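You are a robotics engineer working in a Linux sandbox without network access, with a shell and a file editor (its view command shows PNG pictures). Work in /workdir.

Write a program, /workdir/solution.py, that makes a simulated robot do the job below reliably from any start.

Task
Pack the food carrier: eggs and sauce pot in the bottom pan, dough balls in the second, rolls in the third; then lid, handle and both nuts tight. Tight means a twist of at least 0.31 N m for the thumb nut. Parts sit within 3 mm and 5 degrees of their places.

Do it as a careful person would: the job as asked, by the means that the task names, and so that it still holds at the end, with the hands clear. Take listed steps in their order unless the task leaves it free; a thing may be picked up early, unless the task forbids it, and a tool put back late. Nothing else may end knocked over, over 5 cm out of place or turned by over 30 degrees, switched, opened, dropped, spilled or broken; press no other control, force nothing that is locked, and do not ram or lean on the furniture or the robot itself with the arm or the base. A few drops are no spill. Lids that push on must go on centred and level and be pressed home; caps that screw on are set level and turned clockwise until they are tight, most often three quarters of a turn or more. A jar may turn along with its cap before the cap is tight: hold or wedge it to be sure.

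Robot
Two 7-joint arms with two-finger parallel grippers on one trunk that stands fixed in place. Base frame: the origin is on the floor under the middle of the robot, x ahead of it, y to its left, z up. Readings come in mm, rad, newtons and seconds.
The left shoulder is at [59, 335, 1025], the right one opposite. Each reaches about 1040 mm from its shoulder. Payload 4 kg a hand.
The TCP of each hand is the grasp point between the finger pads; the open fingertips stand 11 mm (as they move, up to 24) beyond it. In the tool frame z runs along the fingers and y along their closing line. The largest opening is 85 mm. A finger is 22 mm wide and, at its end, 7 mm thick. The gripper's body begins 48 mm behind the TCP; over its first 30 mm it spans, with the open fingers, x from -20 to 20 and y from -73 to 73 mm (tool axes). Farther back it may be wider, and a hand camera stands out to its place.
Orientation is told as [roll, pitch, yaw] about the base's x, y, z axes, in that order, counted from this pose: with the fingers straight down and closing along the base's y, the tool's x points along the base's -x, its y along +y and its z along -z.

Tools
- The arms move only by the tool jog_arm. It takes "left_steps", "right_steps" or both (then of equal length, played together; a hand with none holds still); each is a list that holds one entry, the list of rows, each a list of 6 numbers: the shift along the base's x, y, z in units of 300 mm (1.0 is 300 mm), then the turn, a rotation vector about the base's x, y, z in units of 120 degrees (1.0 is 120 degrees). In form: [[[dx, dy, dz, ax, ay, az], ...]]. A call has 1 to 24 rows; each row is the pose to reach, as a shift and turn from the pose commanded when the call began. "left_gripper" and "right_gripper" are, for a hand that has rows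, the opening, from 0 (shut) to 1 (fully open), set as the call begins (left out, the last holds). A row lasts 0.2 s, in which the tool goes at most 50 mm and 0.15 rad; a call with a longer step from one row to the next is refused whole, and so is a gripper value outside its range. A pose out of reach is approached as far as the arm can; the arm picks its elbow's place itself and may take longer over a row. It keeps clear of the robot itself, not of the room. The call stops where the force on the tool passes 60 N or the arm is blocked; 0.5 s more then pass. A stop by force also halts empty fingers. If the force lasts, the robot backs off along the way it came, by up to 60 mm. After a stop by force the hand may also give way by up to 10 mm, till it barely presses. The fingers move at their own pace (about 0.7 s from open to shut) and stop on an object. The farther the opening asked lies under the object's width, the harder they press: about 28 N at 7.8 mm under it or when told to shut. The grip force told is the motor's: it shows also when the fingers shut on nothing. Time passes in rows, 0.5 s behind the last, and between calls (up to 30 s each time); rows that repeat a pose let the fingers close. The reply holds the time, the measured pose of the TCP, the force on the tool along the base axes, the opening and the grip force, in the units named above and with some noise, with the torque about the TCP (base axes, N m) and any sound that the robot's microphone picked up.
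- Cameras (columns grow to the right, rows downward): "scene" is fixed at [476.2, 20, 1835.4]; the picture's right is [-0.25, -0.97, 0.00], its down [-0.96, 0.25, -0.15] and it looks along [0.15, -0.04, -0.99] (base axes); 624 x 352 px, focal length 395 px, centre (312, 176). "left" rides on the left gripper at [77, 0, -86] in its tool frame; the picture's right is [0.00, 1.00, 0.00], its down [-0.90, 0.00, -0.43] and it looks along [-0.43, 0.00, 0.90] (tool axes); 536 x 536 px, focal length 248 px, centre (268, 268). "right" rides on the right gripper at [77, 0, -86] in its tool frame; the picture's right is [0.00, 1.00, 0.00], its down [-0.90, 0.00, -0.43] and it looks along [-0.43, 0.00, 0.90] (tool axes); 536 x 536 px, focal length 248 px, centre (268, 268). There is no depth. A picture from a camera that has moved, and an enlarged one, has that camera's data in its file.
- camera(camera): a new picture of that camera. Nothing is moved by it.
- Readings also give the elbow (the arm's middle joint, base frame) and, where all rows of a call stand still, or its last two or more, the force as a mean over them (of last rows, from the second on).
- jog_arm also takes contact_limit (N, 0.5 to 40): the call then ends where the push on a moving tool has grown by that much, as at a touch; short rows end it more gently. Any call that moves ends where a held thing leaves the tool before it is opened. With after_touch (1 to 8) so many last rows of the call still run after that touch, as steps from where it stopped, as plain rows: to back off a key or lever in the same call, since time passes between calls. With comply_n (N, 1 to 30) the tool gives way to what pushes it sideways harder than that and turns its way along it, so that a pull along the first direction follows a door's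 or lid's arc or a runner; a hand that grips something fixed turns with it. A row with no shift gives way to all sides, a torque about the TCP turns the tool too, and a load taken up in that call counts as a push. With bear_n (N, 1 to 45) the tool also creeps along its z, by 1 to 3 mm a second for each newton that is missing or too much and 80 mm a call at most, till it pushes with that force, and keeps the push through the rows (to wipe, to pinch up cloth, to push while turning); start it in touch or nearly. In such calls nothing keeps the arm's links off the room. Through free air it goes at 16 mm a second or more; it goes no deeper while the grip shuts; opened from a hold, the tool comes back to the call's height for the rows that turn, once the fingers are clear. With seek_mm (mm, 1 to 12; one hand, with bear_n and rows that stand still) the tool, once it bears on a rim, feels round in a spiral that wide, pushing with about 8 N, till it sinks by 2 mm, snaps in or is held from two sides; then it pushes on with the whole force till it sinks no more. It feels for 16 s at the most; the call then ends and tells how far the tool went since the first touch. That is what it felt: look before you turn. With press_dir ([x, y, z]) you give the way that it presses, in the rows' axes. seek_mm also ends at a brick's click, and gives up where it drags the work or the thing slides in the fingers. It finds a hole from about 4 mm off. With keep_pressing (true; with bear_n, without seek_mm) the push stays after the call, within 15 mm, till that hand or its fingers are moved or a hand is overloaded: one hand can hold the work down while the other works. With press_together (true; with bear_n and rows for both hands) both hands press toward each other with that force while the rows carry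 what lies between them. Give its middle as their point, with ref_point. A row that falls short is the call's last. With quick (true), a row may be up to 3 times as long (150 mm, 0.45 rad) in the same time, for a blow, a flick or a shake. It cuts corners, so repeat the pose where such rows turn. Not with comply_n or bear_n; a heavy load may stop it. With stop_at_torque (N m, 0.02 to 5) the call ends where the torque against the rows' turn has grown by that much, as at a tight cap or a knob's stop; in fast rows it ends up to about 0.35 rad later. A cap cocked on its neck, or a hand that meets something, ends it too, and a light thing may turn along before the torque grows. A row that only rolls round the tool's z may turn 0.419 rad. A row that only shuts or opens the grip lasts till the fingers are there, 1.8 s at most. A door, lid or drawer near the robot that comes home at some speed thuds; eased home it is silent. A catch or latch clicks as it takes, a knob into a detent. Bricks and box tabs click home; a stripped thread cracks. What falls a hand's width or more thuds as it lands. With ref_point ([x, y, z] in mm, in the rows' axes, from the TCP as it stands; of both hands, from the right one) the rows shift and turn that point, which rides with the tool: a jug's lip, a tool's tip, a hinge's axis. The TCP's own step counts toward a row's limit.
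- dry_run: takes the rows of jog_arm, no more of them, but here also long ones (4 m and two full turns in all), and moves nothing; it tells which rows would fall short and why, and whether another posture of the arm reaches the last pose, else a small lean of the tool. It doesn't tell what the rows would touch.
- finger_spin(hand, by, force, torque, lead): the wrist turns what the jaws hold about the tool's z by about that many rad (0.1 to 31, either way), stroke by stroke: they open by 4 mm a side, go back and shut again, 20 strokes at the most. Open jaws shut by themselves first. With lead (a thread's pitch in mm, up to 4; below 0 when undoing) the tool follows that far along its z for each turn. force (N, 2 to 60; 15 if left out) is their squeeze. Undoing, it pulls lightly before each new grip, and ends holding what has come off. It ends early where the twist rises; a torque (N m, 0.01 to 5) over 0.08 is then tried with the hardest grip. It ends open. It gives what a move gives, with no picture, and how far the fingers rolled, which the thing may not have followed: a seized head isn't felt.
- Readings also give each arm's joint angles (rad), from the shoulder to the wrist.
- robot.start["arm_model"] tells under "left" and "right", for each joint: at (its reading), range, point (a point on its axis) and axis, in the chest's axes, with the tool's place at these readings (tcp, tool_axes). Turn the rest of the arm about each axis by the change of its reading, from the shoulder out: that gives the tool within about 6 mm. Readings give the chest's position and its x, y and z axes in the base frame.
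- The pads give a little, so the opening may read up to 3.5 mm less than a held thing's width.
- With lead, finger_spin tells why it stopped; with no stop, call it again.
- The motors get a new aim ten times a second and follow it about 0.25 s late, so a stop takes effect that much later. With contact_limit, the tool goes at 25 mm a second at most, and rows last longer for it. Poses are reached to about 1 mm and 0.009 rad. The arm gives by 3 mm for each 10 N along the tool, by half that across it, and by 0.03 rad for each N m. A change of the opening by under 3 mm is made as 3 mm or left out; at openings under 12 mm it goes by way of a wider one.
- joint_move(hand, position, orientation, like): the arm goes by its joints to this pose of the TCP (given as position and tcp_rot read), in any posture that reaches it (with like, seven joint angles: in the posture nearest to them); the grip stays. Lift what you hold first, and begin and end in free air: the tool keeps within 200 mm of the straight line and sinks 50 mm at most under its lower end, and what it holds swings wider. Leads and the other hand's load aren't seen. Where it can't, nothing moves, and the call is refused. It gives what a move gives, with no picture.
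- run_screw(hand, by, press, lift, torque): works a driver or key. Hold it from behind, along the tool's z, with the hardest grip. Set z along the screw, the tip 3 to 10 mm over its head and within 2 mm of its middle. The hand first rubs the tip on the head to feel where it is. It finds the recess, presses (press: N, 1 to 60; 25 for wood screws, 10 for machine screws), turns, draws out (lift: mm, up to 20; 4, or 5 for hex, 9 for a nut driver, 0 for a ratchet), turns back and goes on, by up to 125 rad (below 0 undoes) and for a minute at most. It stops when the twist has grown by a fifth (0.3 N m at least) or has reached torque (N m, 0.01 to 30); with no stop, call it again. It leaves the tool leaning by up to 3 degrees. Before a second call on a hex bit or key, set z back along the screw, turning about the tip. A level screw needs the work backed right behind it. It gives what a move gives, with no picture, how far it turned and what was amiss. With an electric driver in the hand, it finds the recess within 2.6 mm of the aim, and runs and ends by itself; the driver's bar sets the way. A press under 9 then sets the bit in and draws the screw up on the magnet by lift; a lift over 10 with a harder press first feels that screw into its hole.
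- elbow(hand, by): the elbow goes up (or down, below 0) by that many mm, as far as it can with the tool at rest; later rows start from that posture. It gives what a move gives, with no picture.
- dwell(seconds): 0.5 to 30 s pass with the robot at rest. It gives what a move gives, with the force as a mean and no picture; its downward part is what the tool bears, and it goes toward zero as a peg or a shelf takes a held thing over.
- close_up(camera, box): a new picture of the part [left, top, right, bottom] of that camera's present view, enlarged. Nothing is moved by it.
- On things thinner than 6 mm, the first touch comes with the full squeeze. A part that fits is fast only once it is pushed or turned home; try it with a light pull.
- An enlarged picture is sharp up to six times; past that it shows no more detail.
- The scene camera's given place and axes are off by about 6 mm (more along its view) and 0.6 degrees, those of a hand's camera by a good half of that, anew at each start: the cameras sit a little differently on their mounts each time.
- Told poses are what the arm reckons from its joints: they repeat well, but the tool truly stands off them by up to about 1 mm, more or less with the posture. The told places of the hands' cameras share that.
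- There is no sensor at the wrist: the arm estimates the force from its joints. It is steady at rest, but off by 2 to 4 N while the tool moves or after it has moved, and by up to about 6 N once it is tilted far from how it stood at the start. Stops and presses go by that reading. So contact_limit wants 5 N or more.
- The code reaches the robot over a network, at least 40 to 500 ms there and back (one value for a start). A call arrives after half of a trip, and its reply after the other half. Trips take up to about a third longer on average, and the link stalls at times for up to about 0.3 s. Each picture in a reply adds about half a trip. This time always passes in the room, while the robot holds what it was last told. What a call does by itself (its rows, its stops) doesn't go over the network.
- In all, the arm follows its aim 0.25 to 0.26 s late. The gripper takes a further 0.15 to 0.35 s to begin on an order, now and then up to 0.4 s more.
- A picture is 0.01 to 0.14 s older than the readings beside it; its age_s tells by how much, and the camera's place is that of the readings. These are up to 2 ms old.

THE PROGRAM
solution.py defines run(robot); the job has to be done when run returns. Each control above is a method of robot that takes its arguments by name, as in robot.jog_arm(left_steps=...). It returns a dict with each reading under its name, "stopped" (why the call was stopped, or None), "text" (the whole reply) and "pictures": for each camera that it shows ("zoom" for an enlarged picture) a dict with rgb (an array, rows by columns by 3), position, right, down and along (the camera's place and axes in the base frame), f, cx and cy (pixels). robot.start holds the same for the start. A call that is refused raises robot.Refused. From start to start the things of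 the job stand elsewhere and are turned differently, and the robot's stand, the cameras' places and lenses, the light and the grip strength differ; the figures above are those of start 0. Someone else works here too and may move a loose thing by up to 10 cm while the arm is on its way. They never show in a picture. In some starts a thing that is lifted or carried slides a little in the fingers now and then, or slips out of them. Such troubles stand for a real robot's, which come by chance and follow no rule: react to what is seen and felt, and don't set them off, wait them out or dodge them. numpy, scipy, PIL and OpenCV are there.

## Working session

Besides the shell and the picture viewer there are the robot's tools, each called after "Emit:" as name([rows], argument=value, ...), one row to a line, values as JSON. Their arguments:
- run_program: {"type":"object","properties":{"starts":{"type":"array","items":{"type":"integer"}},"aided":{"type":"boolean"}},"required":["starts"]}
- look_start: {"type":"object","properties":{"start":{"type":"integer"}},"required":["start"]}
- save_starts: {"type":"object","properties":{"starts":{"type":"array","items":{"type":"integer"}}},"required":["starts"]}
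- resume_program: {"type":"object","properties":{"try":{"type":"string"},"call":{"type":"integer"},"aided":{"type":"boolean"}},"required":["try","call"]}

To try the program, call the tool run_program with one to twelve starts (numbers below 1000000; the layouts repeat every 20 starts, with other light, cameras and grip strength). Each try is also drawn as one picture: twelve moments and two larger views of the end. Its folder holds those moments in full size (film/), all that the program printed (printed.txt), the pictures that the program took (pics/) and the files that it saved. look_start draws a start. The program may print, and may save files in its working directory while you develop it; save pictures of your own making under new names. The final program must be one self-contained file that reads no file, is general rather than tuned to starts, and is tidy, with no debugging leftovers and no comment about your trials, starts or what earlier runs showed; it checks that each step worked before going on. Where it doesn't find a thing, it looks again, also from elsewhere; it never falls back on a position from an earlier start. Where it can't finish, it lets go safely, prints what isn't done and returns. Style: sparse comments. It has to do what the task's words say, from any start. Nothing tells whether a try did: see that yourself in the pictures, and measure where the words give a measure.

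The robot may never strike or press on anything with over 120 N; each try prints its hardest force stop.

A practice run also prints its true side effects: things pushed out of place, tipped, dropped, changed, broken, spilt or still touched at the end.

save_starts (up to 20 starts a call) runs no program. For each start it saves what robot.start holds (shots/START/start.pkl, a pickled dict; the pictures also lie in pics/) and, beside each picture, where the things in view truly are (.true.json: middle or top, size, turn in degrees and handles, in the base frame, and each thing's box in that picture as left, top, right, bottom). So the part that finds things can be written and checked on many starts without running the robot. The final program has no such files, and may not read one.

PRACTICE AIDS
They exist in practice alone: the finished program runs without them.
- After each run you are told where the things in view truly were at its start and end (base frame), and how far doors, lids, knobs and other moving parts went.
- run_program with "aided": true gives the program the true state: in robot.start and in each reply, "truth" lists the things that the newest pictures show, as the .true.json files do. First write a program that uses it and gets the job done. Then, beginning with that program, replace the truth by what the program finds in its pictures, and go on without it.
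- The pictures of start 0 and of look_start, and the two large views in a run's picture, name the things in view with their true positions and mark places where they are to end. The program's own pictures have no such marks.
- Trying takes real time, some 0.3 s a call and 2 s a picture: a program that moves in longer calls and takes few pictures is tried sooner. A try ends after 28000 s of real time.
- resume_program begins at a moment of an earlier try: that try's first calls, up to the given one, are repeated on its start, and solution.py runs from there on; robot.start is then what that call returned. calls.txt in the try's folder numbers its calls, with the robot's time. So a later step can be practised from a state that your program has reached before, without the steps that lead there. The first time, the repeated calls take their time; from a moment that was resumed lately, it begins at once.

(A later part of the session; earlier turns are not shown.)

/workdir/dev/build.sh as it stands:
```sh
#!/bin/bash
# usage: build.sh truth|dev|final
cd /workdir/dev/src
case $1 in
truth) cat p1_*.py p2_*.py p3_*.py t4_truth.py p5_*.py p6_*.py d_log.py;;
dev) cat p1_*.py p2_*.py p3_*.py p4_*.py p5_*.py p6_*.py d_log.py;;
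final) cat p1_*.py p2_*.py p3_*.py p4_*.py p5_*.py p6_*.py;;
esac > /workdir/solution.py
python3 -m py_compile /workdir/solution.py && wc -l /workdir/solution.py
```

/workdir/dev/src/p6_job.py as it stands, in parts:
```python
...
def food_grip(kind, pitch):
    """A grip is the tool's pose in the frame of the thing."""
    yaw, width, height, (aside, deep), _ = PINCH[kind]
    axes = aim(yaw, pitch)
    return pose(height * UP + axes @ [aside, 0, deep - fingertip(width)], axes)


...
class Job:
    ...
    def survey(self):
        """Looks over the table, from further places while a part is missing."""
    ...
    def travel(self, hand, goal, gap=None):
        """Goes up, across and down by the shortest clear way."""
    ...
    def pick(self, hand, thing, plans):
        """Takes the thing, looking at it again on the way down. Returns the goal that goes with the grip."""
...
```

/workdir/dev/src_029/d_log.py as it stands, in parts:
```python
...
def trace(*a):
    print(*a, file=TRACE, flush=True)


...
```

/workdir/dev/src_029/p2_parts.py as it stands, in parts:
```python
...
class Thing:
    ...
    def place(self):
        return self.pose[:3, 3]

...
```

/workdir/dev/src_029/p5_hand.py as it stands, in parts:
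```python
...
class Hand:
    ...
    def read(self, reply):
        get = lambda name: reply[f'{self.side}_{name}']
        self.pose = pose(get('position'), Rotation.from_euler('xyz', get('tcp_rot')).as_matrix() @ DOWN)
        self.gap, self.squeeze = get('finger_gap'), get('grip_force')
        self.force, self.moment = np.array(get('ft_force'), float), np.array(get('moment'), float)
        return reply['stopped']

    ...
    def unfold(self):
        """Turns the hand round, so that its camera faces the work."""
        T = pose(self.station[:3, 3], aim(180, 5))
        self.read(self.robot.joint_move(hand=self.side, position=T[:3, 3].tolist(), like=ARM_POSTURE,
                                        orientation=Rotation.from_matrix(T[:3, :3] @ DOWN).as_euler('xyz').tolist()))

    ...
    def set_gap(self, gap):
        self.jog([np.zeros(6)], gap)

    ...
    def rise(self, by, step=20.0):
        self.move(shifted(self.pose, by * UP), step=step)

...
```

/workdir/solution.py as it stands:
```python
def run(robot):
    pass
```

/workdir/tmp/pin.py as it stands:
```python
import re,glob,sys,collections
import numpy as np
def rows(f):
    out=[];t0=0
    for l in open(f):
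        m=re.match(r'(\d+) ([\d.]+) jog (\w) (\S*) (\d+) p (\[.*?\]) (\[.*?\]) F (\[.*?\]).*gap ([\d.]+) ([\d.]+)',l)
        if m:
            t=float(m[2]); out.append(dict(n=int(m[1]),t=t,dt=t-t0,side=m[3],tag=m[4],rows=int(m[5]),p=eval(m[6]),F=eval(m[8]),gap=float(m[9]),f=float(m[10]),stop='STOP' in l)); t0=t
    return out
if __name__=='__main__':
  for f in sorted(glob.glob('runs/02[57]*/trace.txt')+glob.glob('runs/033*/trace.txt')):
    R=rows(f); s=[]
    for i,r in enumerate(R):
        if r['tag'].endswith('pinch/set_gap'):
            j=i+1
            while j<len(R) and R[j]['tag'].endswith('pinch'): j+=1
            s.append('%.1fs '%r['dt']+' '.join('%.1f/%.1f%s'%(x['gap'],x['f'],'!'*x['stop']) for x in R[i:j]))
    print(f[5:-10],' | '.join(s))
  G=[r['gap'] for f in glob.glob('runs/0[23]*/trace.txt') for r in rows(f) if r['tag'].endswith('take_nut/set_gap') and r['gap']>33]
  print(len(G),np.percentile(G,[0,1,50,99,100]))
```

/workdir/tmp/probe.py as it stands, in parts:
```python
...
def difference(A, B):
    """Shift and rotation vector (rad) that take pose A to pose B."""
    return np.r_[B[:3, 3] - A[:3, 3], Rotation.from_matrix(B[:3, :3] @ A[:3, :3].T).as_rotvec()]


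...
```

```bash
cd /workdir && for f in runs/025*/trace.txt runs/027*/trace.txt runs/033*/trace.txt; do echo -n "$(echo $f | cut -d/ -f2):$(grep 'take_nut/set_gap' $f | grep ' r ' | grep -o 'gap 2[0-9.]* [0-9.]*' | head -1 | cut -d' ' -f3) "; done; echo
cat > dev/x_soft3.py <<'EOF'


class Done(Exception):
    pass


def cycles(hand, kind):
    wide = GAPS[kind][0]
    tiny = [np.array([0, 0, 0.02, 0, 0, 0]), np.array([0, 0, -0.02, 0, 0, 0])]
    asks = (40.5, 39.5, 38.5, 37.5, 36.5) if kind == 'ball' else (61, 60, 59, 58)
    T = hand.pose
    for rep in range(3):
        for ask in asks[::-1] if rep % 2 else asks:
            out = []
            for k in range(4):
                stop = hand.jog([difference(hand.pose, T) * 0 + tiny[k % 2]], ask if k == 0 else None)
                out.append('%.1f/%.1f%s' % (hand.gap, hand.squeeze, '!' if stop else ''))
            trace('RES', kind, ask, *out)
            hand.jog([difference(hand.pose, T)], wide)
    raise Done


def soft_test(robot):
    job = Job(robot)
    for hand in job.hands:
        hand.unfold()
    job.survey()
    hand = job.hands[1]
    r = robot._r.dry_run(right_steps=[[[0.01, 0, 0, 0, 0, 0]]])
    trace('DRY', list(r), r['text'][:300])
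    Hand.take = cycles
    for thing in sorted(job.all('ball'), key=lambda t: -t.place[1]) + job.all('roll')[:1]:
        try:
            job.pick(hand, thing, [(None, food_grip(thing.kind, 30))])
        except Done:
            pass
        trace('RES', 'next')
        hand.rise(60)
    job.travel(hand, hand.station)


_run = soft_test
EOF
dev/build.sh dev; cat dev/x_soft3.py >> solution.py
```

```text
025_start1:26.4 025_start27:34.7 025_start33: 025_start48:38.4 025_start54:36.7 025_start6:30.3 025_start70: 025_start9: 027_start1:26.1 027_start201:26.6 027_start202:27.8 027_start203:25.5 027_start33: 027_start70:42.8 033_start204:37.5 033_start205:41.7 033_start206:32.5 033_start207:42.9 033_start208:33.8 033_start209:24.9 033_start210:24.7 033_start33:23.4 
1712 /workdir/solution.py
```

Emit:
run_program(starts=[208,33,209], aided=true)

```text
start 208: the program ran to its end; ended at 360 s after 321 calls; force stops 0; side effects: carrier ball broken; picture: runs/036_start208/film.png
truly, at the start (base frame, mm): stacking pan middle [629.0, 305.0, 757.0], turned -90.0 degrees; stacking pan middle [799.0, 305.0, 757.0], turned -90.0 degrees; boiled egg middle [594.0, -113.0, 748.0], turned -88.0 degrees; boiled egg middle [594.0, -198.0, 748.0], turned -88.0 degrees; sauce pot middle [594.0, -280.0, 747.0], turned -90.0 degrees; dough ball middle [678.0, -107.0, 745.0], turned -84.0 degrees; dough ball middle [678.0, -182.0, 745.0], turned -84.0 degrees; dough ball middle [678.0, -257.0, 745.0], turned -84.0 degrees; knotted roll middle [674.0, -345.0, 748.0], turned -90.0 degrees; knotted roll middle [764.0, -345.0, 748.0], turned -90.0 degrees; carrier lid middle [804.0, -175.0, 742.0], turned -90.0 degrees; carrier handle middle [744.0,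 450.0, 763.0], turned 0.0 degrees; thumb nut middle [614.0, 140.0, 736.0], turned -90.0 degrees; thumb nut middle [614.0, 75.0, 736.0], turned -90.0 degrees
truly, at the end (base frame, mm): stacking pan middle [629.0, 305.0, 757.0], turned -90.0 degrees; stacking pan middle [799.0, 305.0, 757.0], turned -90.0 degrees; boiled egg middle [594.0, -113.0, 748.0], turned -88.0 degrees; boiled egg middle [594.0, -198.0, 748.0], turned -88.0 degrees; sauce pot middle [594.0, -280.0, 747.0], turned -90.0 degrees; dough ball middle [680.0, -106.0, 745.0], turned -85.0 degrees; dough ball middle [680.0, -181.0, 745.0], turned -88.0 degrees; dough ball middle [680.0, -256.0, 745.0], turned -84.0 degrees; knotted roll middle [689.0, -346.0, 748.0], turned -90.0 degrees; knotted roll middle [764.0, -345.0, 748.0], turned -90.0 degrees; carrier lid middle [804.0, -175.0, 742.0], turned -90.0 degrees; carrier handle middle [744.0, 450.0, 763.0], turned 0.0 degrees; thumb nut middle [614.0, 140.0, 736.0], turned -90.0 degrees; thumb nut middle [614.0, 75.0, 736.0], turned -90.0 degrees; carrier parts board middle [714.0, 40.0, 725.0], turned -90.0 degrees; bottom pan middle [789.0, 40.0, 839.0], turned -90.0 degrees
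calls 320 time 360.1 cpu 12

start 33: the program ran to its end; ended at 387 s after 321 calls; force stops 0; side effects: carrier ball broken; carrier ball broken; carrier ball broken; picture: runs/036_start33/film.png
truly, at the start (base frame, mm): stacking pan middle [629.0, 305.0, 757.0], turned -90.0 degrees; stacking pan middle [799.0, 305.0, 757.0], turned -90.0 degrees; boiled egg middle [594.0, -113.0, 748.0], turned -88.0 degrees; boiled egg middle [594.0, -198.0, 748.0], turned -88.0 degrees; sauce pot middle [594.0, -280.0, 747.0], turned -90.0 degrees; dough ball middle [678.0, -107.0, 745.0], turned -84.0 degrees; dough ball middle [678.0, -182.0, 745.0], turned -84.0 degrees; dough ball middle [678.0, -257.0, 745.0], turned -84.0 degrees; knotted roll middle [674.0, -345.0, 748.0], turned -90.0 degrees; knotted roll middle [764.0, -345.0, 748.0], turned -90.0 degrees; carrier lid middle [804.0, -175.0, 742.0], turned -90.0 degrees; carrier handle middle [744.0, 450.0, 763.0], turned 0.0 degrees; thumb nut middle [614.0, 140.0, 736.0], turned -90.0 degrees; thumb nut middle [614.0, 75.0, 736.0], turned -90.0 degrees; carrier parts board middle [714.0, 40.0, 725.0], turned -90.0 degrees; bottom pan middle [789.0, 40.0, 839.0], turned -90.0 degrees
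truly, at the end (base frame, mm): stacking pan middle [629.0, 305.0, 757.0], turned -90.0 degrees; stacking pan middle [799.0, 305.0, 757.0], turned -90.0 degrees; boiled egg middle [594.0, -113.0, 748.0], turned -88.0 degrees; boiled egg middle [594.0, -198.0, 748.0], turned -88.0 degrees; sauce pot middle [594.0, -280.0, 747.0], turned -90.0 degrees; dough ball middle [681.0, -107.0, 745.0], turned -86.0 degrees; dough ball middle [678.0, -182.0, 745.0], turned -80.0 degrees; dough ball middle [678.0, -257.0, 745.0], turned -80.0 degrees; knotted roll middle [696.0, -345.0, 748.0], turned -91.0 degrees; knotted roll middle [764.0, -345.0, 748.0], turned -90.0 degrees; carrier lid middle [804.0, -175.0, 742.0], turned -90.0 degrees; carrier handle middle [744.0, 450.0, 763.0], turned 0.0 degrees; thumb nut middle [614.0, 140.0, 736.0], turned -90.0 degrees; thumb nut middle [614.0, 75.0, 736.0], turned -90.0 degrees; carrier parts board middle [714.0, 40.0, 725.0], turned -90.0 degrees; bottom pan middle [789.0, 40.0, 839.0], turned -90.0 degrees
calls 320 time 386.4 cpu 12

start 209: the program ran to its end; ended at 401 s after 321 calls; force stops 0; side effects: none; picture: runs/036_start209/film.png
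truly, at the start (base frame, mm): stacking pan middle [629.0, 305.0, 757.0], turned -90.0 degrees; stacking pan middle [799.0, 305.0, 757.0], turned -90.0 degrees; boiled egg middle [594.0, -113.0, 748.0], turned -88.0 degrees; boiled egg middle [594.0, -198.0, 748.0], turned -88.0 degrees; sauce pot middle [594.0, -280.0, 747.0], turned -90.0 degrees; dough ball middle [678.0, -107.0, 745.0], turned -84.0 degrees; dough ball middle [678.0, -182.0, 745.0], turned -84.0 degrees; dough ball middle [678.0, -257.0, 745.0], turned -84.0 degrees; knotted roll middle [674.0, -345.0, 748.0], turned -90.0 degrees; knotted roll middle [764.0, -345.0, 748.0], turned -90.0 degrees; carrier lid middle [804.0, -175.0, 742.0], turned -90.0 degrees; carrier handle middle [744.0, 450.0, 763.0], turned 0.0 degrees; thumb nut middle [614.0, 140.0, 736.0], turned -90.0 degrees; thumb nut middle [614.0, 75.0, 736.0], turned -90.0 degrees; carrier parts board middle [714.0, 40.0, 725.0], turned -90.0 degrees; bottom pan middle [789.0, 40.0, 839.0], turned -90.0 degrees
truly, at the end (base frame, mm): stacking pan middle [629.0, 305.0, 757.0], turned -90.0 degrees; stacking pan middle [799.0, 305.0, 757.0], turned -90.0 degrees; boiled egg middle [594.0, -113.0, 748.0], turned -88.0 degrees; boiled egg middle [594.0, -198.0, 748.0], turned -88.0 degrees; sauce pot middle [594.0, -280.0, 747.0], turned -90.0 degrees; dough ball middle [681.0, -107.0, 746.0], turned -86.0 degrees; dough ball middle [679.0, -182.0, 745.0], turned -84.0 degrees; dough ball middle [680.0, -256.0, 745.0], turned -84.0 degrees; knotted roll middle [674.0, -345.0, 748.0], turned -90.0 degrees; knotted roll middle [777.0, -347.0, 748.0], turned -91.0 degrees; carrier lid middle [804.0, -175.0, 742.0], turned -90.0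 degrees; carrier handle middle [744.0, 450.0, 763.0], turned 0.0 degrees; thumb nut middle [614.0, 140.0, 736.0], turned -90.0 degrees; thumb nut middle [614.0, 75.0, 736.0], turned -90.0 degrees; carrier parts board middle [714.0, 40.0, 725.0], turned -90.0 degrees; bottom pan middle [789.0, 40.0, 839.0], turned -90.0 degrees
calls 320 time 401.2 cpu 11
```

```bash
cd /workdir && grep -h "^DRY" -A3 runs/036_start208/trace.txt | cut -c1-400 | head -4; cat > tmp/res.py <<'EOF'
import sys,collections,glob
for f in sorted(glob.glob(f'runs/{sys.argv[1]}*/trace.txt')):
    print(f); k=0; D=collections.defaultdict(list)
    for l in open(f):
        if l.startswith('RES'):
            w=l.split()
            if w[1]=='next': k+=1; continue
            v=[tuple(map(float,x.rstrip('!').split('/'))) for x in w[3:]]
            ask=float(w[2])
            ev=any('!' in x for x in w[3:]) or any(abs(g-v[-1][0])>1.2 or f>v[-1][1]+2.5 for g,f in v[1:]) or v[0][1]>8 or v[0][0]<ask-1
            D[(w[1],ask)].append(('E' if ev else '')+'%.1f/%.1f'%v[-1])
    for key in sorted(D): print(key,' '.join(D[key]))
EOF
python3 tmp/res.py 036
```

```text
DRY ['stopped', 'text', 'every row is in reach', 'truth', 'pictures'] every row is in reach
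7 34.6 jog r soft_test/pick/travel 10 p [671.4, -110.1, 830.3] [   0.3   30.2 -150. ] F [1.2, -1.8, -1.4] M [0.22, 0.1, 0.14] gap 64.4 0.1 q [-0.0, 0.8, -0.5, 1.6, 0.9, 0.3, -0.5]  
8 None camera right soft_test/pick/look
9 36.5 jog r soft_test/pick/travel 5 p [671.7, -109.1, 794.3] [  -0.2   30.  -164.6] F [0.1, -0.6, -0.8] M [0.06, 0.16, 0.17] gap 64.4 0.1 q [0.3, 0.8, -0.1, 1.7, 0.8, 0.2, -0.9]  
runs/036_start208/trace.txt
('ball', 36.5) 38.4/3.8 38.4/3.3 37.2/1.8 38.4/3.7 38.4/4.6 38.4/3.8 37.9/3.7 37.9/3.4 37.9/2.5
('ball', 37.5) 39.2/2.8 39.2/2.2 E39.2/4.8 39.2/2.5 39.2/2.7 E39.2/2.3 38.8/3.1 38.8/3.1 38.4/2.7
('ball', 38.5) 39.2/2.7 39.6/2.0 E39.6/2.6 E39.6/2.7 39.6/2.3 39.6/2.2 E39.6/2.2 39.2/2.3 E39.6/1.8
('ball', 39.5) 40.5/1.5 40.0/2.1 40.5/1.4 E40.5/1.6 40.5/1.3 E40.7/1.5 40.5/1.4 E40.5/1.7 40.5/0.9
('ball', 40.5) 40.7/1.5 E40.7/1.5 41.2/1.0 E41.2/1.6 E41.2/1.0 41.2/1.4 41.2/0.8 E40.7/1.2 E40.7/0.9
('roll', 58.0) 60.3/4.4 60.3/4.5 60.3/4.2
('roll', 59.0) 60.8/4.2 61.2/4.0 60.8/4.2
('roll', 60.0) 61.6/3.1 62.0/3.5 61.6/3.2
('roll', 61.0) 62.9/2.9 62.9/2.8 62.4/2.9
runs/036_start209/trace.txt
('ball', 36.5) 38.5/2.8 38.1/3.3 38.5/3.8 38.5/3.3 38.8/2.9 37.4/2.6 38.5/3.4 38.5/2.4 38.1/3.9
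('ball', 37.5) 39.2/2.7 39.2/2.9 39.2/3.3 39.2/2.6 38.8/2.9 38.5/2.4 38.8/3.1 38.8/2.4 39.2/2.7
('ball', 38.5) 39.9/2.7 39.9/1.8 39.9/1.8 39.5/2.8 39.5/2.7 E39.5/1.2 39.5/2.5 39.5/2.2 39.9/2.0
('ball', 39.5) 40.9/1.0 40.9/1.7 40.2/2.1 E40.9/1.7 40.2/2.1 40.2/2.2 40.9/1.7 40.2/1.8 39.9/1.7
('ball', 40.5) 41.3/1.5 41.3/1.3 E41.6/0.8 E41.3/0.8 40.9/1.3 41.6/1.0 41.3/1.4 E41.3/0.7 40.9/0.8
('roll', 58.0) 60.5/3.8 60.5/4.0 59.8/4.8
('roll', 59.0) 61.6/4.5 61.2/3.8 61.2/3.6
('roll', 60.0) 62.3/3.4 61.6/3.9 61.9/3.3
('roll', 61.0) 63.3/2.8 62.6/2.8 62.6/2.5
runs/036_start33/trace.txt
('ball', 36.5) E36.8/1.9 E37.2/2.3 E43.2/1.1 E46.0/1.5 E36.8/2.0 37.2/1.7 36.0/3.0 E37.6/1.3 E37.6/1.0
('ball', 37.5) 38.7/2.6 38.0/1.3 E38.0/0.9 E37.6/2.1 38.0/1.4 E38.4/0.6 E38.7/0.9 38.0/0.7 37.2/1.2
('ball', 38.5) 39.6/2.4 38.4/1.1 38.0/1.2 38.0/2.8 38.0/0.8 38.7/0.9 38.0/2.7 E38.7/0.6 39.3/0.2
('ball', 39.5) 38.7/3.8 39.6/0.1 E40.0/1.2 E40.8/1.0 40.0/0.6 40.0/0.8 39.3/2.3 40.0/0.4 40.0/0.1
('ball', 40.5) 40.8/1.1 40.8/0.3 40.8/0.4 40.4/2.1 40.8/0.1 40.8/0.0 E40.8/1.1 40.8/0.1 40.8/0.1
('roll', 58.0) E58.0/5.0 E59.5/3.1 57.2/2.6
('roll', 59.0) E60.1/3.5 E59.1/2.4 E60.1/1.3
('roll', 60.0) E60.8/2.6 59.1/2.6 E58.4/2.1
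('roll', 61.0) E62.4/3.3 61.6/1.5 60.1/1.9
```

```bash
cd /workdir && grep "^RES" runs/036_start33/trace.txt | cut -c5-; echo; grep "^RES" runs/036_start208/trace.txt | cut -c5- | head -48 | awk '{printf "%s | ", $0; if (NR%2==0) print ""}' | sed 's/ball //g'
```

```text
ball 40.5 41.2/2.5 40.8/1.6 40.8/1.7 40.8/1.1
ball 39.5 38.7/3.4 38.7/3.5 38.7/3.3 38.7/3.8
ball 38.5 40.0/2.7 39.6/2.7 39.6/2.6 39.6/2.4
ball 37.5 39.3/3.5 38.7/2.8 38.7/2.8 38.7/2.6
ball 36.5 34.8/17.4 38.7/4.8! 36.8/2.1 36.8/1.9
ball 36.5 39.3/0.7! 46.4/0.1 37.2/2.7 37.2/2.3
ball 37.5 38.0/2.1 38.0/1.4 38.0/1.7 38.0/1.3
ball 38.5 38.4/2.1 38.4/1.6 38.4/0.9 38.4/1.1
ball 39.5 39.6/1.2 39.6/0.6 39.6/0.7 39.6/0.1
ball 40.5 40.8/0.8 40.8/0.7 40.8/0.8 40.8/0.3
ball 40.5 40.8/0.6 40.8/0.4 40.8/0.7 40.8/0.4
ball 39.5 36.8/15.1 39.6/0.1! 40.0/0.0 40.0/1.2
ball 38.5 38.4/1.8 38.0/1.4 38.0/1.6 38.0/1.2
ball 37.5 36.8/15.8 38.4/1.5! 38.0/1.6 38.0/0.9
ball 36.5 38.0/6.5! 46.0/0.0! 40.0/2.2 43.2/1.1!
next
ball 40.5 40.4/2.8 40.4/1.3 40.4/1.6 40.4/2.1
ball 39.5 40.8/1.1! 40.8/0.9 40.8/0.6 40.8/1.0
ball 38.5 38.0/3.3 38.0/3.1 38.0/3.0 38.0/2.8
ball 37.5 39.3/5.1! 37.6/2.3 37.6/1.9 37.6/2.1
ball 36.5 39.6/0.2! 39.6/6.5! 38.4/2.7! 46.0/1.5!
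ball 36.5 36.8/4.8! 37.6/2.6! 38.7/4.4! 36.8/2.0
ball 37.5 38.4/1.7 38.0/0.7 38.0/1.0 38.0/1.4
ball 38.5 38.0/1.9 38.0/1.0 38.0/2.0 38.0/0.8
ball 39.5 40.0/0.5 40.0/1.0 40.0/0.9 40.0/0.6
ball 40.5 40.8/0.1 40.8/0.0 40.8/0.2 40.8/0.1
ball 40.5 40.8/0.0 40.8/0.0 40.8/0.1 40.8/0.0
ball 39.5 40.4/0.2 40.4/0.6 40.0/0.1 40.0/0.8
ball 38.5 38.7/1.2 38.7/0.6 38.7/1.3 38.7/0.9
ball 37.5 38.4/0.4! 38.4/0.8 38.4/1.0 38.4/0.6
ball 36.5 37.2/2.5 37.2/1.6 37.2/1.8 37.2/1.7
next
ball 40.5 40.8/1.3! 40.8/1.2 40.8/0.9 40.8/1.1
ball 39.5 39.6/2.6 39.3/2.1 39.3/1.6 39.3/2.3
ball 38.5 38.4/4.3 38.0/2.7 38.0/2.7 38.0/2.7
ball 37.5 38.7/1.5! 38.7/1.5 38.7/1.1 38.7/0.9
ball 36.5 36.4/4.0 36.4/3.1 36.4/3.7 36.0/3.0
ball 36.5 40.0/0.0! 37.6/2.3! 38.0/2.4! 37.6/1.3!
ball 37.5 38.0/1.3 38.0/1.1 38.0/1.0 38.0/0.7
ball 38.5 34.1/11.3 38.7/0.1! 38.7/0.3 38.7/0.6
ball 39.5 40.0/0.6 40.0/0.6 40.0/0.6 40.0/0.4
ball 40.5 40.8/0.0 40.8/0.0 40.8/0.0 40.8/0.1
ball 40.5 40.8/0.0 40.8/0.1 40.8/0.1 40.8/0.1
ball 39.5 40.0/0.0 40.0/0.1 40.0/0.0 40.0/0.1
ball 38.5 39.3/0.5 39.3/0.6 39.3/0.0 39.3/0.2
ball 37.5 37.6/2.3 37.2/1.5 37.2/1.1 37.2/1.2
ball 36.5 35.6/18.3 37.6/1.0! 37.6/0.9 37.6/1.0
next
roll 61 62.8/2.6! 64.7/7.5! 62.8/7.3! 62.4/3.3!
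roll 60 62.8/4.6! 60.8/3.1 60.8/2.6 60.8/2.6
roll 59 60.8/2.5! 60.1/3.8 60.1/3.2 60.1/3.5
roll 58 58.0/5.4! 58.0/4.8 58.0/5.5 58.0/5.0
roll 58 65.3/11.6! 59.5/3.1 59.5/3.2 59.5/3.1
roll 59 58.4/15.3 61.6/9.0! 60.5/5.2! 59.1/2.4
roll 60 59.1/2.9 59.1/2.3 59.1/2.6 59.1/2.6
roll 61 62.0/1.6 61.6/1.4 61.6/1.8 61.6/1.5
roll 61 60.1/2.4 60.1/2.1 60.1/2.2 60.1/1.9
roll 60 58.4/3.4 58.4/2.7 58.4/3.1 58.4/2.1
roll 59 60.5/1.5! 60.1/1.9 60.1/2.0 60.1/1.3
roll 58 57.6/4.6 57.2/3.0 57.2/3.0 57.2/2.6
next

40.5 41.2/1.9 40.7/1.0 40.7/1.4 40.7/1.5 | 39.5 40.5/1.6 40.5/2.3 40.5/1.2 40.5/1.5 | 
38.5 39.2/2.7 39.2/2.3 39.2/1.5 39.2/2.7 | 37.5 39.2/2.7 39.2/3.0 39.2/2.8 39.2/2.8 | 
36.5 37.9/3.5 38.4/4.0 38.4/3.3 38.4/3.8 | 36.5 38.4/3.6 38.4/3.3 38.4/2.9 38.4/3.3 | 
37.5 39.2/3.6 39.2/2.3 39.2/2.3 39.2/2.2 | 38.5 39.6/2.9 39.6/2.3 39.6/2.5 39.6/2.0 | 
39.5 40.0/2.0 40.0/1.7 40.0/2.1 40.0/2.1 | 40.5 41.6/1.8 40.7/1.0! 40.7/1.6 40.7/1.5 | 
40.5 41.2/1.2 41.2/1.9 41.2/1.1 41.2/1.0 | 39.5 40.5/1.9 40.5/1.8 40.5/1.5 40.5/1.4 | 
38.5 39.2/2.7! 39.6/2.8 39.6/3.0 39.6/2.6 | 37.5 37.7/15.0 47.2/0.0! 36.8/13.4 39.2/4.8! | 
36.5 37.2/1.8 37.2/1.6 37.2/1.5 37.2/1.8 | next | 
40.5 41.2/1.4! 41.2/1.0 41.2/1.6 41.2/1.6 | 39.5 40.7/2.0 43.3/0.1! 40.5/1.7 40.5/1.6 | 
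38.5 38.4/2.1 42.8/9.5! 39.2/1.7 39.6/2.7 | 37.5 39.2/3.1 39.2/2.2 39.2/2.7 39.2/2.5 | 
36.5 38.4/3.4 38.4/3.4 38.4/3.8 38.4/3.7 | 36.5 38.4/3.6 38.4/2.7 38.4/3.7 38.4/4.6 | 
37.5 39.2/2.9 39.2/2.7 39.2/3.1 39.2/2.7 | 38.5 39.6/3.0 39.6/2.6 39.6/2.4 39.6/2.3 | 
39.5 40.5/2.0 40.5/1.4 40.5/2.0 40.5/1.3 | 40.5 40.7/0.4 41.2/1.2! 41.2/1.3 41.2/1.0 | 
40.5 41.6/1.4 41.2/1.2 41.2/1.6 41.2/1.4 | 39.5 40.5/1.5! 40.7/1.6 40.7/1.9 40.7/1.5 | 
38.5 39.6/2.4 39.6/2.3 39.6/3.2 39.6/2.2 | 37.5 39.2/2.6! 39.2/2.5 39.2/1.9 39.2/2.3 | 
36.5 38.4/2.7 38.4/3.5 38.4/3.5 38.4/3.8 | next | 
40.5 41.2/1.7 41.2/1.0 41.2/0.7 41.2/0.8 | 39.5 40.5/1.0 40.5/1.5 40.5/2.0 40.5/1.4 | 
38.5 39.6/6.7 41.6/0.1! 39.6/2.3 39.6/2.2 | 37.5 38.4/3.2 38.8/3.4 38.8/2.9 38.8/3.1 | 
36.5 37.9/4.5 37.9/3.5 37.9/4.1 37.9/3.7 | 36.5 37.7/3.8 37.9/3.8 37.9/3.4 37.9/3.4 | 
37.5 38.8/2.6 38.8/2.9 38.8/2.9 38.8/3.1 | 38.5 39.2/2.4 39.2/2.0 39.2/2.0 39.2/2.3 | 
39.5 40.0/1.4! 40.5/1.7 40.5/1.6 40.5/1.7 | 40.5 40.7/1.2! 40.7/1.7 40.7/1.3 40.7/1.2 | 
40.5 41.2/1.8 41.2/0.8! 40.7/0.7 40.7/0.9 | 39.5 40.5/1.1 40.5/1.0 40.5/0.7 40.5/0.9 | 
38.5 39.6/1.5! 39.6/1.8 39.6/1.5 39.6/1.8 | 37.5 38.4/2.2 38.4/2.0 38.4/2.3 38.4/2.7 | 
36.5 37.9/2.8 37.9/2.7 37.9/2.2 37.9/2.5 | next | 
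```

```bash
cd /workdir && cat > tmp/pin2.py <<'EOF'
import sys; sys.path.insert(0,'tmp')
from pin import *
for f in sorted(glob.glob('runs/02[57]*/trace.txt')+glob.glob('runs/033*/trace.txt')):
    R=rows(f)
    net=np.median([r['dt'] for r in R if r['tag'].endswith('/pinch') and not r['stop']])-1.1
    net2=np.median([r['dt'] for i,r in enumerate(R) if r['tag'].endswith('take_nut') and R[i-1]['n']==r['n']-1 and r['rows']==11] or [0])-2.7
    a=[r['dt'] for i,r in enumerate(R) if r['tag'].endswith('let_go/set_gap') and R[i-1]['n']==r['n']-1]
    b=[r['dt'] for i,r in enumerate(R) if r['tag'].endswith('take_nut/set_gap') and r['gap']<33 and r['side']=='right'[0]]
    g=[r['gap'] for r in R if r['tag'].endswith('take_nut/set_gap') and r['gap']>33 and r['side']=='r']
    e=[(r['gap'],r['f']) for r in R if r['tag'].endswith('pack/pick/take/set_gap')][:3]
    print(f[5:-10].ljust(13),'net %.2f %.2f'%(net,net2),'open %.2f'%(np.median(a)-net),'shut %.2f'%(np.median(b or [0])-net),'ev',sum(r['stop'] and 'pinch' in r['tag'] for r in R),'free38 %.1f %.1f'%(np.mean(g or [0]),np.std(g or [0])),e)
EOF
python3 tmp/pin2.py
```

```text
025_start1    net 0.05 0.10 open 1.15 shut 1.15 ev 3 free38 38.0 0.2 [(41.6, 19.0), (41.6, 15.2), (41.6, 16.1)]
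025_start27   net 0.05 0.10 open 1.15 shut 1.20 ev 0 free38 38.0 0.1 [(41.5, 21.5), (41.2, 20.9), (41.2, 21.5)]
025_start33   net 0.10 -2.70 open 1.20 shut -0.10 ev 5 free38 0.0 0.0 [(41.6, 18.2), (41.2, 14.4), (41.2, 14.1)]
025_start48   net 0.25 0.30 open 1.05 shut 1.15 ev 0 free38 38.0 0.2 [(41.6, 18.9), (41.6, 19.6), (41.6, 18.8)]
025_start54   net 0.10 0.10 open 1.00 shut 1.10 ev 2 free38 37.9 0.2 [(41.5, 17.3), (41.5, 17.7), (41.3, 17.8)]
025_start6    net 0.10 0.10 open 1.10 shut 1.20 ev 1 free38 38.0 0.1 [(41.6, 17.6), (41.6, 17.0), (41.6, 17.1)]
025_start70   net 0.30 -2.70 open 1.10 shut -0.30 ev 1 free38 0.0 0.0 [(41.6, 20.6), (41.6, 21.1), (41.6, 20.5)]
025_start9    net 0.40 -2.70 open 1.10 shut -0.40 ev 1 free38 0.0 0.0 [(41.7, 17.9), (41.7, 17.3), (41.7, 17.4)]
027_start1    net 0.10 0.10 open 1.10 shut 1.10 ev 3 free38 38.0 0.2 [(41.6, 18.9), (41.6, 15.3), (41.6, 15.9)]
027_start201  net 0.10 0.10 open 1.10 shut 1.10 ev 1 free38 38.1 0.1 [(41.7, 17.5), (41.7, 13.3), (41.7, 13.3)]
027_start202  net 0.55 0.50 open 1.05 shut 1.05 ev 1 free38 38.1 0.3 [(41.6, 18.8), (41.6, 13.2), (41.6, 13.2)]
027_start203  net 0.10 0.10 open 1.10 shut 1.10 ev 0 free38 38.0 0.2 [(41.5, 16.9), (41.5, 14.7), (41.5, 15.1)]
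027_start33   net 0.15 -2.70 open 1.15 shut -0.15 ev 5 free38 0.0 0.0 [(41.6, 18.4), (41.2, 14.4), (41.6, 15.1)]
027_start70   net 0.30 0.30 open 1.10 shut 1.30 ev 1 free38 38.0 0.3 [(41.6, 21.5), (41.6, 20.4), (41.6, 20.2)]
033_start204  net 0.20 0.20 open 1.10 shut 1.30 ev 0 free38 38.0 0.3 [(41.6, 18.1), (41.6, 15.5), (41.6, 15.2)]
033_start205  net 0.20 0.20 open 1.10 shut 1.10 ev 2 free38 38.1 0.2 [(41.5, 20.2), (41.1, 20.3), (41.1, 20.3)]
033_start206  net 0.20 0.20 open 1.10 shut 1.10 ev 0 free38 38.1 0.0 [(41.4, 18.3), (41.4, 13.1), (41.4, 15.7)]
033_start207  net 0.40 0.40 open 1.10 shut 1.20 ev 1 free38 38.0 0.1 [(41.6, 24.9), (41.2, 24.1), (41.2, 24.8)]
033_start208  net 0.10 0.10 open 1.10 shut 1.10 ev 0 free38 37.9 0.1 [(41.6, 19.0), (41.6, 16.6), (41.6, 16.1)]
033_start209  net 0.20 0.20 open 1.20 shut 1.20 ev 2 free38 38.1 0.2 [(41.6, 18.9), (41.6, 12.3), (41.6, 12.3)]
033_start210  net 0.40 0.50 open 1.15 shut 1.20 ev 1 free38 38.0 0.2 [(41.5, 18.3), (41.5, 12.4), (41.5, 11.8)]
033_start33   net 0.10 0.10 open 1.10 shut 1.15 ev 4 free38 38.0 0.2 [(41.6, 18.3), (41.2, 14.2), (41.2, 14.7)]
```

```bash
cd /workdir && for r in 021_start1 021_start6; do echo $r; grep -h "^RES" runs/$r/trace.txt | grep -v fast | cut -d' ' -f2,4- | cut -c1-80 | paste - - ; done; grep -h "^RES r" runs/021_start9/trace.txt | cut -d' ' -f2,4- | paste - - | head -6;  for r in 024_start2 024_start9; do echo $r; grep -h "^RES w37" runs/$r/trace.txt | cut -d' ' -f2,4- | cut -c1-90; done
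```

```text
021_start1
b35 35.2/0.1! 35.2/0.0 35.2/0.1 lag 12.1	b35 34.7/1.8 34.7/0.9 34.7/1.3 lag 2.9
b35 35.6/0.1! 35.2/0.5 35.2/0.4 lag 10.7	b35 36.1/2.2 36.1/1.6 36.1/2.4 lag 4.9
b35 35.6/0.1! 35.6/0.1 35.6/0.1 lag 13.5	b35 36.8/5.0 36.8/5.3 36.8/4.9 lag 2.7
b35 34.5/3.1 34.5/3.4 34.5/3.1 lag 1.9	b35 34.5/1.3 34.5/1.5 34.5/1.7 lag 2.1
b35 35.2/0.0! 35.2/0.1 35.2/0.0 lag 11.4	b35 34.5/1.2 34.5/1.5 34.5/1.7 lag 0.9
b35 44.4/0.1 36.1/2.5! 35.2/1.6 lag 10.7	b35 34.7/0.1! 35.2/0.9 35.2/0.7 lag 11.2
b35 35.6/1.7 35.6/1.1 35.6/1.4 lag 2.7	b35 35.2/0.9 35.2/1.1 35.2/1.4 lag 3.5
b35 35.6/1.0 35.6/0.9 35.6/0.7 lag 4.8	r60 61.2/0.9! 61.2/1.3 61.2/1.7 lag 12.1
r58 60.0/3.2 59.6/2.8 60.0/3.3 lag 5.9	r60 59.1/3.3 59.1/3.9 59.1/3.4 lag 4.0
r58 57.5/5.1 57.5/4.9 57.5/4.5 lag 8.0	r60 59.1/3.9 59.1/3.2 59.1/3.6 lag 5.3
r58 59.1/2.3 58.0/0.6! 58.4/1.2 lag 20.8	r60 61.2/1.2! 61.2/1.5 61.2/0.9 lag 12.3
r58 58.0/4.7 58.0/3.8 58.0/5.1 lag 8.4	r60 61.6/6.8! 61.2/1.6! 61.2/1.5 lag 12.2
r58 59.1/4.1 59.1/4.4 59.1/4.2 lag 7.2	r60 59.1/3.1 59.1/3.6 59.1/3.7 lag 5.1
r58 68.1/0.0! 58.4/3.1 58.0/1.3 lag 20.1	r60 60.7/4.4! 60.0/2.5 60.0/2.3 lag 12.3
r58 58.9/0.8! 58.9/0.4 58.9/0.6 lag 22.0	r60 61.2/1.7! 61.2/2.0 61.2/1.4 lag 12.1
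r58 59.6/3.3 59.6/3.5 59.6/3.1 lag 7.7	
021_start6
b35 36.7/5.2 36.7/5.6 36.7/5.9 lag 4.2	b35 36.7/5.0 36.7/4.8 36.7/5.2 lag 5.4
b35 37.3/5.1 37.3/5.1 37.3/4.7 lag 2.7	b35 36.4/3.7 36.4/4.3 36.4/4.0 lag 3.0
b35 36.4/1.6 36.7/6.1! 36.0/3.0 lag 12.0	b35 37.3/5.1 37.3/4.6 37.3/4.5 lag 2.4
b35 36.7/5.1 36.7/4.8 36.7/5.1 lag 5.9	b35 37.3/4.9 37.3/5.0 37.3/5.1 lag 3.0
b35 37.3/3.4 37.3/3.8 37.3/3.5 lag 2.0	b35 36.4/3.6 36.4/3.4 36.4/3.8 lag 1.4
b35 37.3/5.0 37.3/4.4 37.3/4.4 lag 2.5	b35 36.7/5.2 36.7/5.2 36.7/5.0 lag 4.0
b35 35.6/12.2 35.3/0.0! 35.3/0.1 lag 11.8	b35 34.7/1.9 34.7/2.2 34.7/2.0 lag 6.9
b35 35.6/2.0 35.6/1.7 35.6/1.7 lag 4.3	r60 61.6/3.0 61.6/3.0 61.6/3.2 lag 5.2
r58 59.9/4.1 59.9/4.3 59.9/3.9 lag 7.4	r60 61.9/2.7 61.9/3.0 61.9/3.0 lag 5.4
r58 60.5/3.6 60.5/3.4 60.5/4.0 lag 5.7	r60 61.6/3.2 61.9/2.5 61.6/2.6 lag 3.2
r58 59.9/4.1 59.9/3.9 59.9/3.9 lag 9.8	r60 61.6/2.4 61.9/3.4 61.9/2.9 lag 5.4
r58 59.9/4.0 59.9/3.9 59.9/4.4 lag 8.7	r60 61.9/3.3 61.9/2.8 61.9/2.3 lag 4.6
r58 59.9/4.0 59.9/3.8 59.9/3.2 lag 8.8	r60 61.6/2.8 61.6/2.7 61.6/2.2 lag 5.1
r58 59.9/4.0 59.9/4.0 59.9/3.9 lag 8.5	r60 61.9/2.8 61.9/3.0 61.9/3.1 lag 4.1
r58 59.9/3.5 59.9/4.1 59.9/4.2 lag 8.1	r60 61.6/2.6 61.9/2.7 61.6/2.8 lag 4.5
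r58 60.5/3.7 60.5/3.8 60.5/3.9 lag 6.7	
r60 61.6/2.8 61.6/3.2 61.6/2.7 lag 5.7	r58 60.1/4.3 60.1/4.1 60.1/4.4 lag 6.5
r60 61.6/3.4 61.6/3.3 61.6/2.7 lag 4.1	r58 60.1/4.3 60.1/4.3 60.1/5.1 lag 7.7
r60 61.6/3.1 61.6/2.6 61.6/3.1 lag 4.0	r58 60.1/3.8 60.1/4.0 60.1/3.8 lag 4.9
r60 61.6/2.7 61.6/3.0 61.6/2.7 lag 4.7	r58 59.7/4.1 59.7/4.1 59.7/4.7 lag 9.1
r60 61.6/3.0 61.6/2.9 61.6/2.5 lag 3.6	r58 60.1/4.6 60.1/4.3 60.1/4.8 lag 7.2
r60 61.6/2.6 61.6/2.9 61.6/2.6 lag 5.6	r58 60.1/3.5 60.1/4.4 60.1/4.3 lag 8.4
024_start2
w37 free 37.7 39.7/4.6 Fz 13.4 39.7/4.8 up 38.3/1.3 38.3/1.4 lag 9
w37 free 38.0 40.0/5.5 Fz 13.6 39.7/5.0 up 38.9/1.8! 38.9/1.8 lag 5
w37 free 37.7 39.7/4.1 Fz 11.4 38.9/2.7 38.9/2.7 up 38.3/2.0 38.9/1.8 lag 6
w37 free 37.7 39.1/4.6 Fz 10.1 38.9/3.6 up 38.3/1.4 38.3/2.1 lag 4
w37 free 37.7 39.1/3.3 Fz 11.4 38.9/3.5 up 38.3/1.7 38.3/1.7 lag 6
w37 free 37.7 39.1/4.3 Fz 11.6 38.9/3.4 up 38.0/0.9 38.3/1.5 lag 7
024_start9
w37 free 37.1 38.6/4.4 Fz 13.6 38.6/4.3 up 37.8/2.4 37.4/1.5 lag 10
w37 free 37.4 38.6/4.6 Fz 11.4 38.2/2.8 up 37.8/1.5 37.8/1.8 lag 1
w37 free 37.1 38.6/4.7 Fz 10.7 38.6/5.3 up 37.1/0.1 37.1/0.1 lag 18
w37 free 37.1 38.2/3.5 Fz 8.9 37.8/3.7 up 37.4/1.1 37.4/1.4 lag 4
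w37 free 37.1 38.2/3.6 Fz 5.4 38.2/2.7 up 37.4/1.2 37.4/1.5 lag 4
w37 free 37.1 37.8/2.5 Fz 6.5 37.8/2.1 up 37.4/0.9 37.4/0.4 lag 5
```

```bash
cd /workdir && python3 - <<'EOF'
s=open('dev/x_soft3.py').read()
a=s.index('def cycles'); b=s.index('def soft_test')
s=s[:a]+'''COUNT = [0]


def cycles(hand, kind):
    tiny = [np.array([0, 0, 0.02, 0, 0, 0]), np.array([0, 0, -0.02, 0, 0, 0])]
    T = hand.pose
    if kind == 'roll':
        for force in (3, 4):
            r = hand.robot.finger_spin(hand='right', by=-0.1, force=force, lead=-1.0)
            hand.read(r)
            trace('SPIN', force, hand.gap, hand.squeeze, hand.place - T[:3, 3], [l for l in r['text'].split('\\n') if not l.startswith(('left', 'right', 'chest'))])
            hand.jog([difference(hand.pose, T)], 85)
        raise Done
    wides = [46, 49, 52, 56, 60, 64, 69, 74, 85]
    for rep in range(2):
        COUNT[0] += 1
        for wide in np.random.default_rng(COUNT[0]).permutation(wides):
            hand.jog([difference(hand.pose, T)], float(wide))
            hand.set_gap(float(wide))
            out = []
            for k in range(3):
                stop = hand.jog([tiny[k % 2]] * (1 + (k == 0 and wide > 66)), 39.0 if k == 0 else None)
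                out.append('%.1f/%.1f%s' % (hand.gap, hand.squeeze, '!' if stop else ''))
            trace('RES', 'w%d' % wide, 39.0, *out)
    hand.set_gap(64)
    raise Done


'''+s[b:]
s=s.replace("""    r = robot._r.dry_run(right_steps=[[[0.01, 0, 0, 0, 0, 0]]])
    trace('DRY', list(r), r['text'][:300])
""","")
open('dev/x_soft4.py','w').write(s)
EOF
dev/build.sh dev; cat dev/x_soft4.py >> solution.py
```

```text
1712 /workdir/solution.py
```

Emit:
run_program(starts=[33,208,207], aided=true)

```text
start 33: the program ran to its end; ended at 382 s after 312 calls; force stops 0; side effects: carrier roll broken; picture: runs/037_start33/film.png
truly, at the start (base frame, mm): stacking pan middle [629.0, 305.0, 757.0], turned -90.0 degrees; stacking pan middle [799.0, 305.0, 757.0], turned -90.0 degrees; boiled egg middle [594.0, -113.0, 748.0], turned -88.0 degrees; boiled egg middle [594.0, -198.0, 748.0], turned -88.0 degrees; sauce pot middle [594.0, -280.0, 747.0], turned -90.0 degrees; dough ball middle [678.0, -107.0, 745.0], turned -84.0 degrees; dough ball middle [678.0, -182.0, 745.0], turned -84.0 degrees; dough ball middle [678.0, -257.0, 745.0], turned -84.0 degrees; knotted roll middle [674.0, -345.0, 748.0], turned -90.0 degrees; knotted roll middle [764.0, -345.0, 748.0], turned -90.0 degrees; carrier lid middle [804.0, -175.0, 742.0], turned -90.0 degrees; carrier handle middle [744.0, 450.0, 763.0], turned 0.0 degrees; thumb nut middle [614.0, 140.0, 736.0], turned -90.0 degrees; thumb nut middle [614.0, 75.0, 736.0], turned -90.0 degrees; carrier parts board middle [714.0, 40.0, 725.0], turned -90.0 degrees; bottom pan middle [789.0, 40.0, 839.0], turned -90.0 degrees
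truly, at the end (base frame, mm): stacking pan middle [629.0, 305.0, 757.0], turned -90.0 degrees; stacking pan middle [799.0, 305.0, 757.0], turned -90.0 degrees; boiled egg middle [594.0, -113.0, 748.0], turned -88.0 degrees; boiled egg middle [594.0, -198.0, 748.0], turned -88.0 degrees; sauce pot middle [594.0, -280.0, 747.0], turned -90.0 degrees; dough ball middle [681.0, -106.0, 745.0], turned -90.0 degrees; dough ball middle [681.0, -181.0, 746.0], turned -85.0 degrees; dough ball middle [679.0, -256.0, 745.0], turned -84.0 degrees; knotted roll middle [678.0, -347.0, 748.0], turned -81.0 degrees; knotted roll middle [764.0, -345.0, 748.0], turned -90.0 degrees; carrier lid middle [804.0, -175.0, 742.0], turned -90.0 degrees; carrier handle middle [744.0, 450.0, 763.0], turned 0.0 degrees; thumb nut middle [614.0, 140.0, 736.0], turned -90.0 degrees; thumb nut middle [614.0, 75.0, 736.0], turned -90.0 degrees; carrier parts board middle [714.0, 40.0, 725.0], turned -90.0 degrees; bottom pan middle [789.0, 40.0, 839.0], turned -90.0 degrees
calls 312 time 382.0 cpu 9

start 208: the program ran to its end; ended at 360 s after 312 calls; force stops 0; side effects: carrier ball broken; carrier ball broken; carrier roll broken; picture: runs/037_start208/film.png
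truly, at the start (base frame, mm): stacking pan middle [629.0, 305.0, 757.0], turned -90.0 degrees; stacking pan middle [799.0, 305.0, 757.0], turned -90.0 degrees; boiled egg middle [594.0, -113.0, 748.0], turned -88.0 degrees; boiled egg middle [594.0, -198.0, 748.0], turned -88.0 degrees; sauce pot middle [594.0, -280.0, 747.0], turned -90.0 degrees; dough ball middle [678.0, -107.0, 745.0], turned -84.0 degrees; dough ball middle [678.0, -182.0, 745.0], turned -84.0 degrees; dough ball middle [678.0, -257.0, 745.0], turned -84.0 degrees; knotted roll middle [674.0, -345.0, 748.0], turned -90.0 degrees; knotted roll middle [764.0, -345.0, 748.0], turned -90.0 degrees; carrier lid middle [804.0, -175.0, 742.0], turned -90.0 degrees; carrier handle middle [744.0, 450.0, 763.0], turned 0.0 degrees; thumb nut middle [614.0, 140.0, 736.0], turned -90.0 degrees; thumb nut middle [614.0, 75.0, 736.0], turned -90.0 degrees
truly, at the end (base frame, mm): stacking pan middle [629.0, 305.0, 757.0], turned -90.0 degrees; stacking pan middle [799.0, 305.0, 757.0], turned -90.0 degrees; boiled egg middle [594.0, -113.0, 748.0], turned -88.0 degrees; boiled egg middle [594.0, -198.0, 748.0], turned -88.0 degrees; sauce pot middle [594.0, -280.0, 747.0], turned -90.0 degrees; dough ball middle [680.0, -107.0, 745.0], turned -85.0 degrees; dough ball middle [680.0, -181.0, 745.0], turned -85.0 degrees; dough ball middle [680.0, -256.0, 745.0], turned -83.0 degrees; knotted roll middle [680.0, -346.0, 748.0], turned -83.0 degrees; knotted roll middle [764.0, -345.0, 748.0], turned -90.0 degrees; carrier lid middle [804.0, -175.0, 742.0], turned -90.0 degrees; carrier handle middle [744.0, 450.0, 763.0], turned 0.0 degrees; thumb nut middle [614.0, 140.0, 736.0], turned -90.0 degrees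; thumb nut middle [614.0, 75.0, 736.0], turned -90.0 degrees; carrier parts board middle [714.0, 40.0, 725.0], turned -90.0 degrees; bottom pan middle [789.0, 40.0, 839.0], turned -90.0 degrees
calls 312 time 359.9 cpu 10

start 207: the program ran to its end; ended at 442 s after 312 calls; force stops 0; side effects: carrier ball broken; carrier ball broken; carrier roll broken; picture: runs/037_start207/film.png
truly, at the start (base frame, mm): stacking pan middle [629.0, 305.0, 757.0], turned -90.0 degrees; stacking pan middle [799.0, 305.0, 757.0], turned -90.0 degrees; boiled egg middle [594.0, -113.0, 748.0], turned -88.0 degrees; boiled egg middle [594.0, -198.0, 748.0], turned -88.0 degrees; sauce pot middle [594.0, -280.0, 747.0], turned -90.0 degrees; dough ball middle [678.0, -107.0, 745.0], turned -84.0 degrees; dough ball middle [678.0, -182.0, 745.0], turned -84.0 degrees; dough ball middle [678.0, -257.0, 745.0], turned -84.0 degrees; knotted roll middle [674.0, -345.0, 748.0], turned -90.0 degrees; knotted roll middle [764.0, -345.0, 748.0], turned -90.0 degrees; carrier lid middle [804.0, -175.0, 742.0], turned -90.0 degrees; carrier handle middle [744.0, 450.0, 763.0], turned 0.0 degrees; thumb nut middle [614.0, 140.0, 736.0], turned -90.0 degrees; thumb nut middle [614.0, 75.0, 736.0], turned -90.0 degrees; carrier parts board middle [714.0, 40.0, 725.0], turned -90.0 degrees; bottom pan middle [789.0, 40.0, 839.0], turned -90.0 degrees
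truly, at the end (base frame, mm): stacking pan middle [629.0, 305.0, 757.0], turned -90.0 degrees; stacking pan middle [799.0, 305.0, 757.0], turned -90.0 degrees; boiled egg middle [594.0, -113.0, 748.0], turned -88.0 degrees; boiled egg middle [594.0, -198.0, 748.0], turned -88.0 degrees; sauce pot middle [594.0, -280.0, 747.0], turned -90.0 degrees; dough ball middle [680.0, -106.0, 745.0], turned -89.0 degrees; dough ball middle [682.0, -180.0, 746.0], turned -88.0 degrees; dough ball middle [682.0, -257.0, 746.0], turned -80.0 degrees; knotted roll middle [678.0, -346.0, 748.0], turned -82.0 degrees; knotted roll middle [764.0, -345.0, 748.0], turned -90.0 degrees; carrier lid middle [804.0, -175.0, 742.0], turned -90.0 degrees; carrier handle middle [744.0, 450.0, 763.0], turned 0.0 degrees; thumb nut middle [614.0, 140.0, 736.0], turned -90.0 degrees; thumb nut middle [614.0, 75.0, 736.0], turned -90.0 degrees; carrier parts board middle [714.0, 40.0, 725.0], turned -90.0 degrees; bottom pan middle [789.0, 40.0, 839.0], turned -90.0 degrees
calls 312 time 442.1 cpu 11
```

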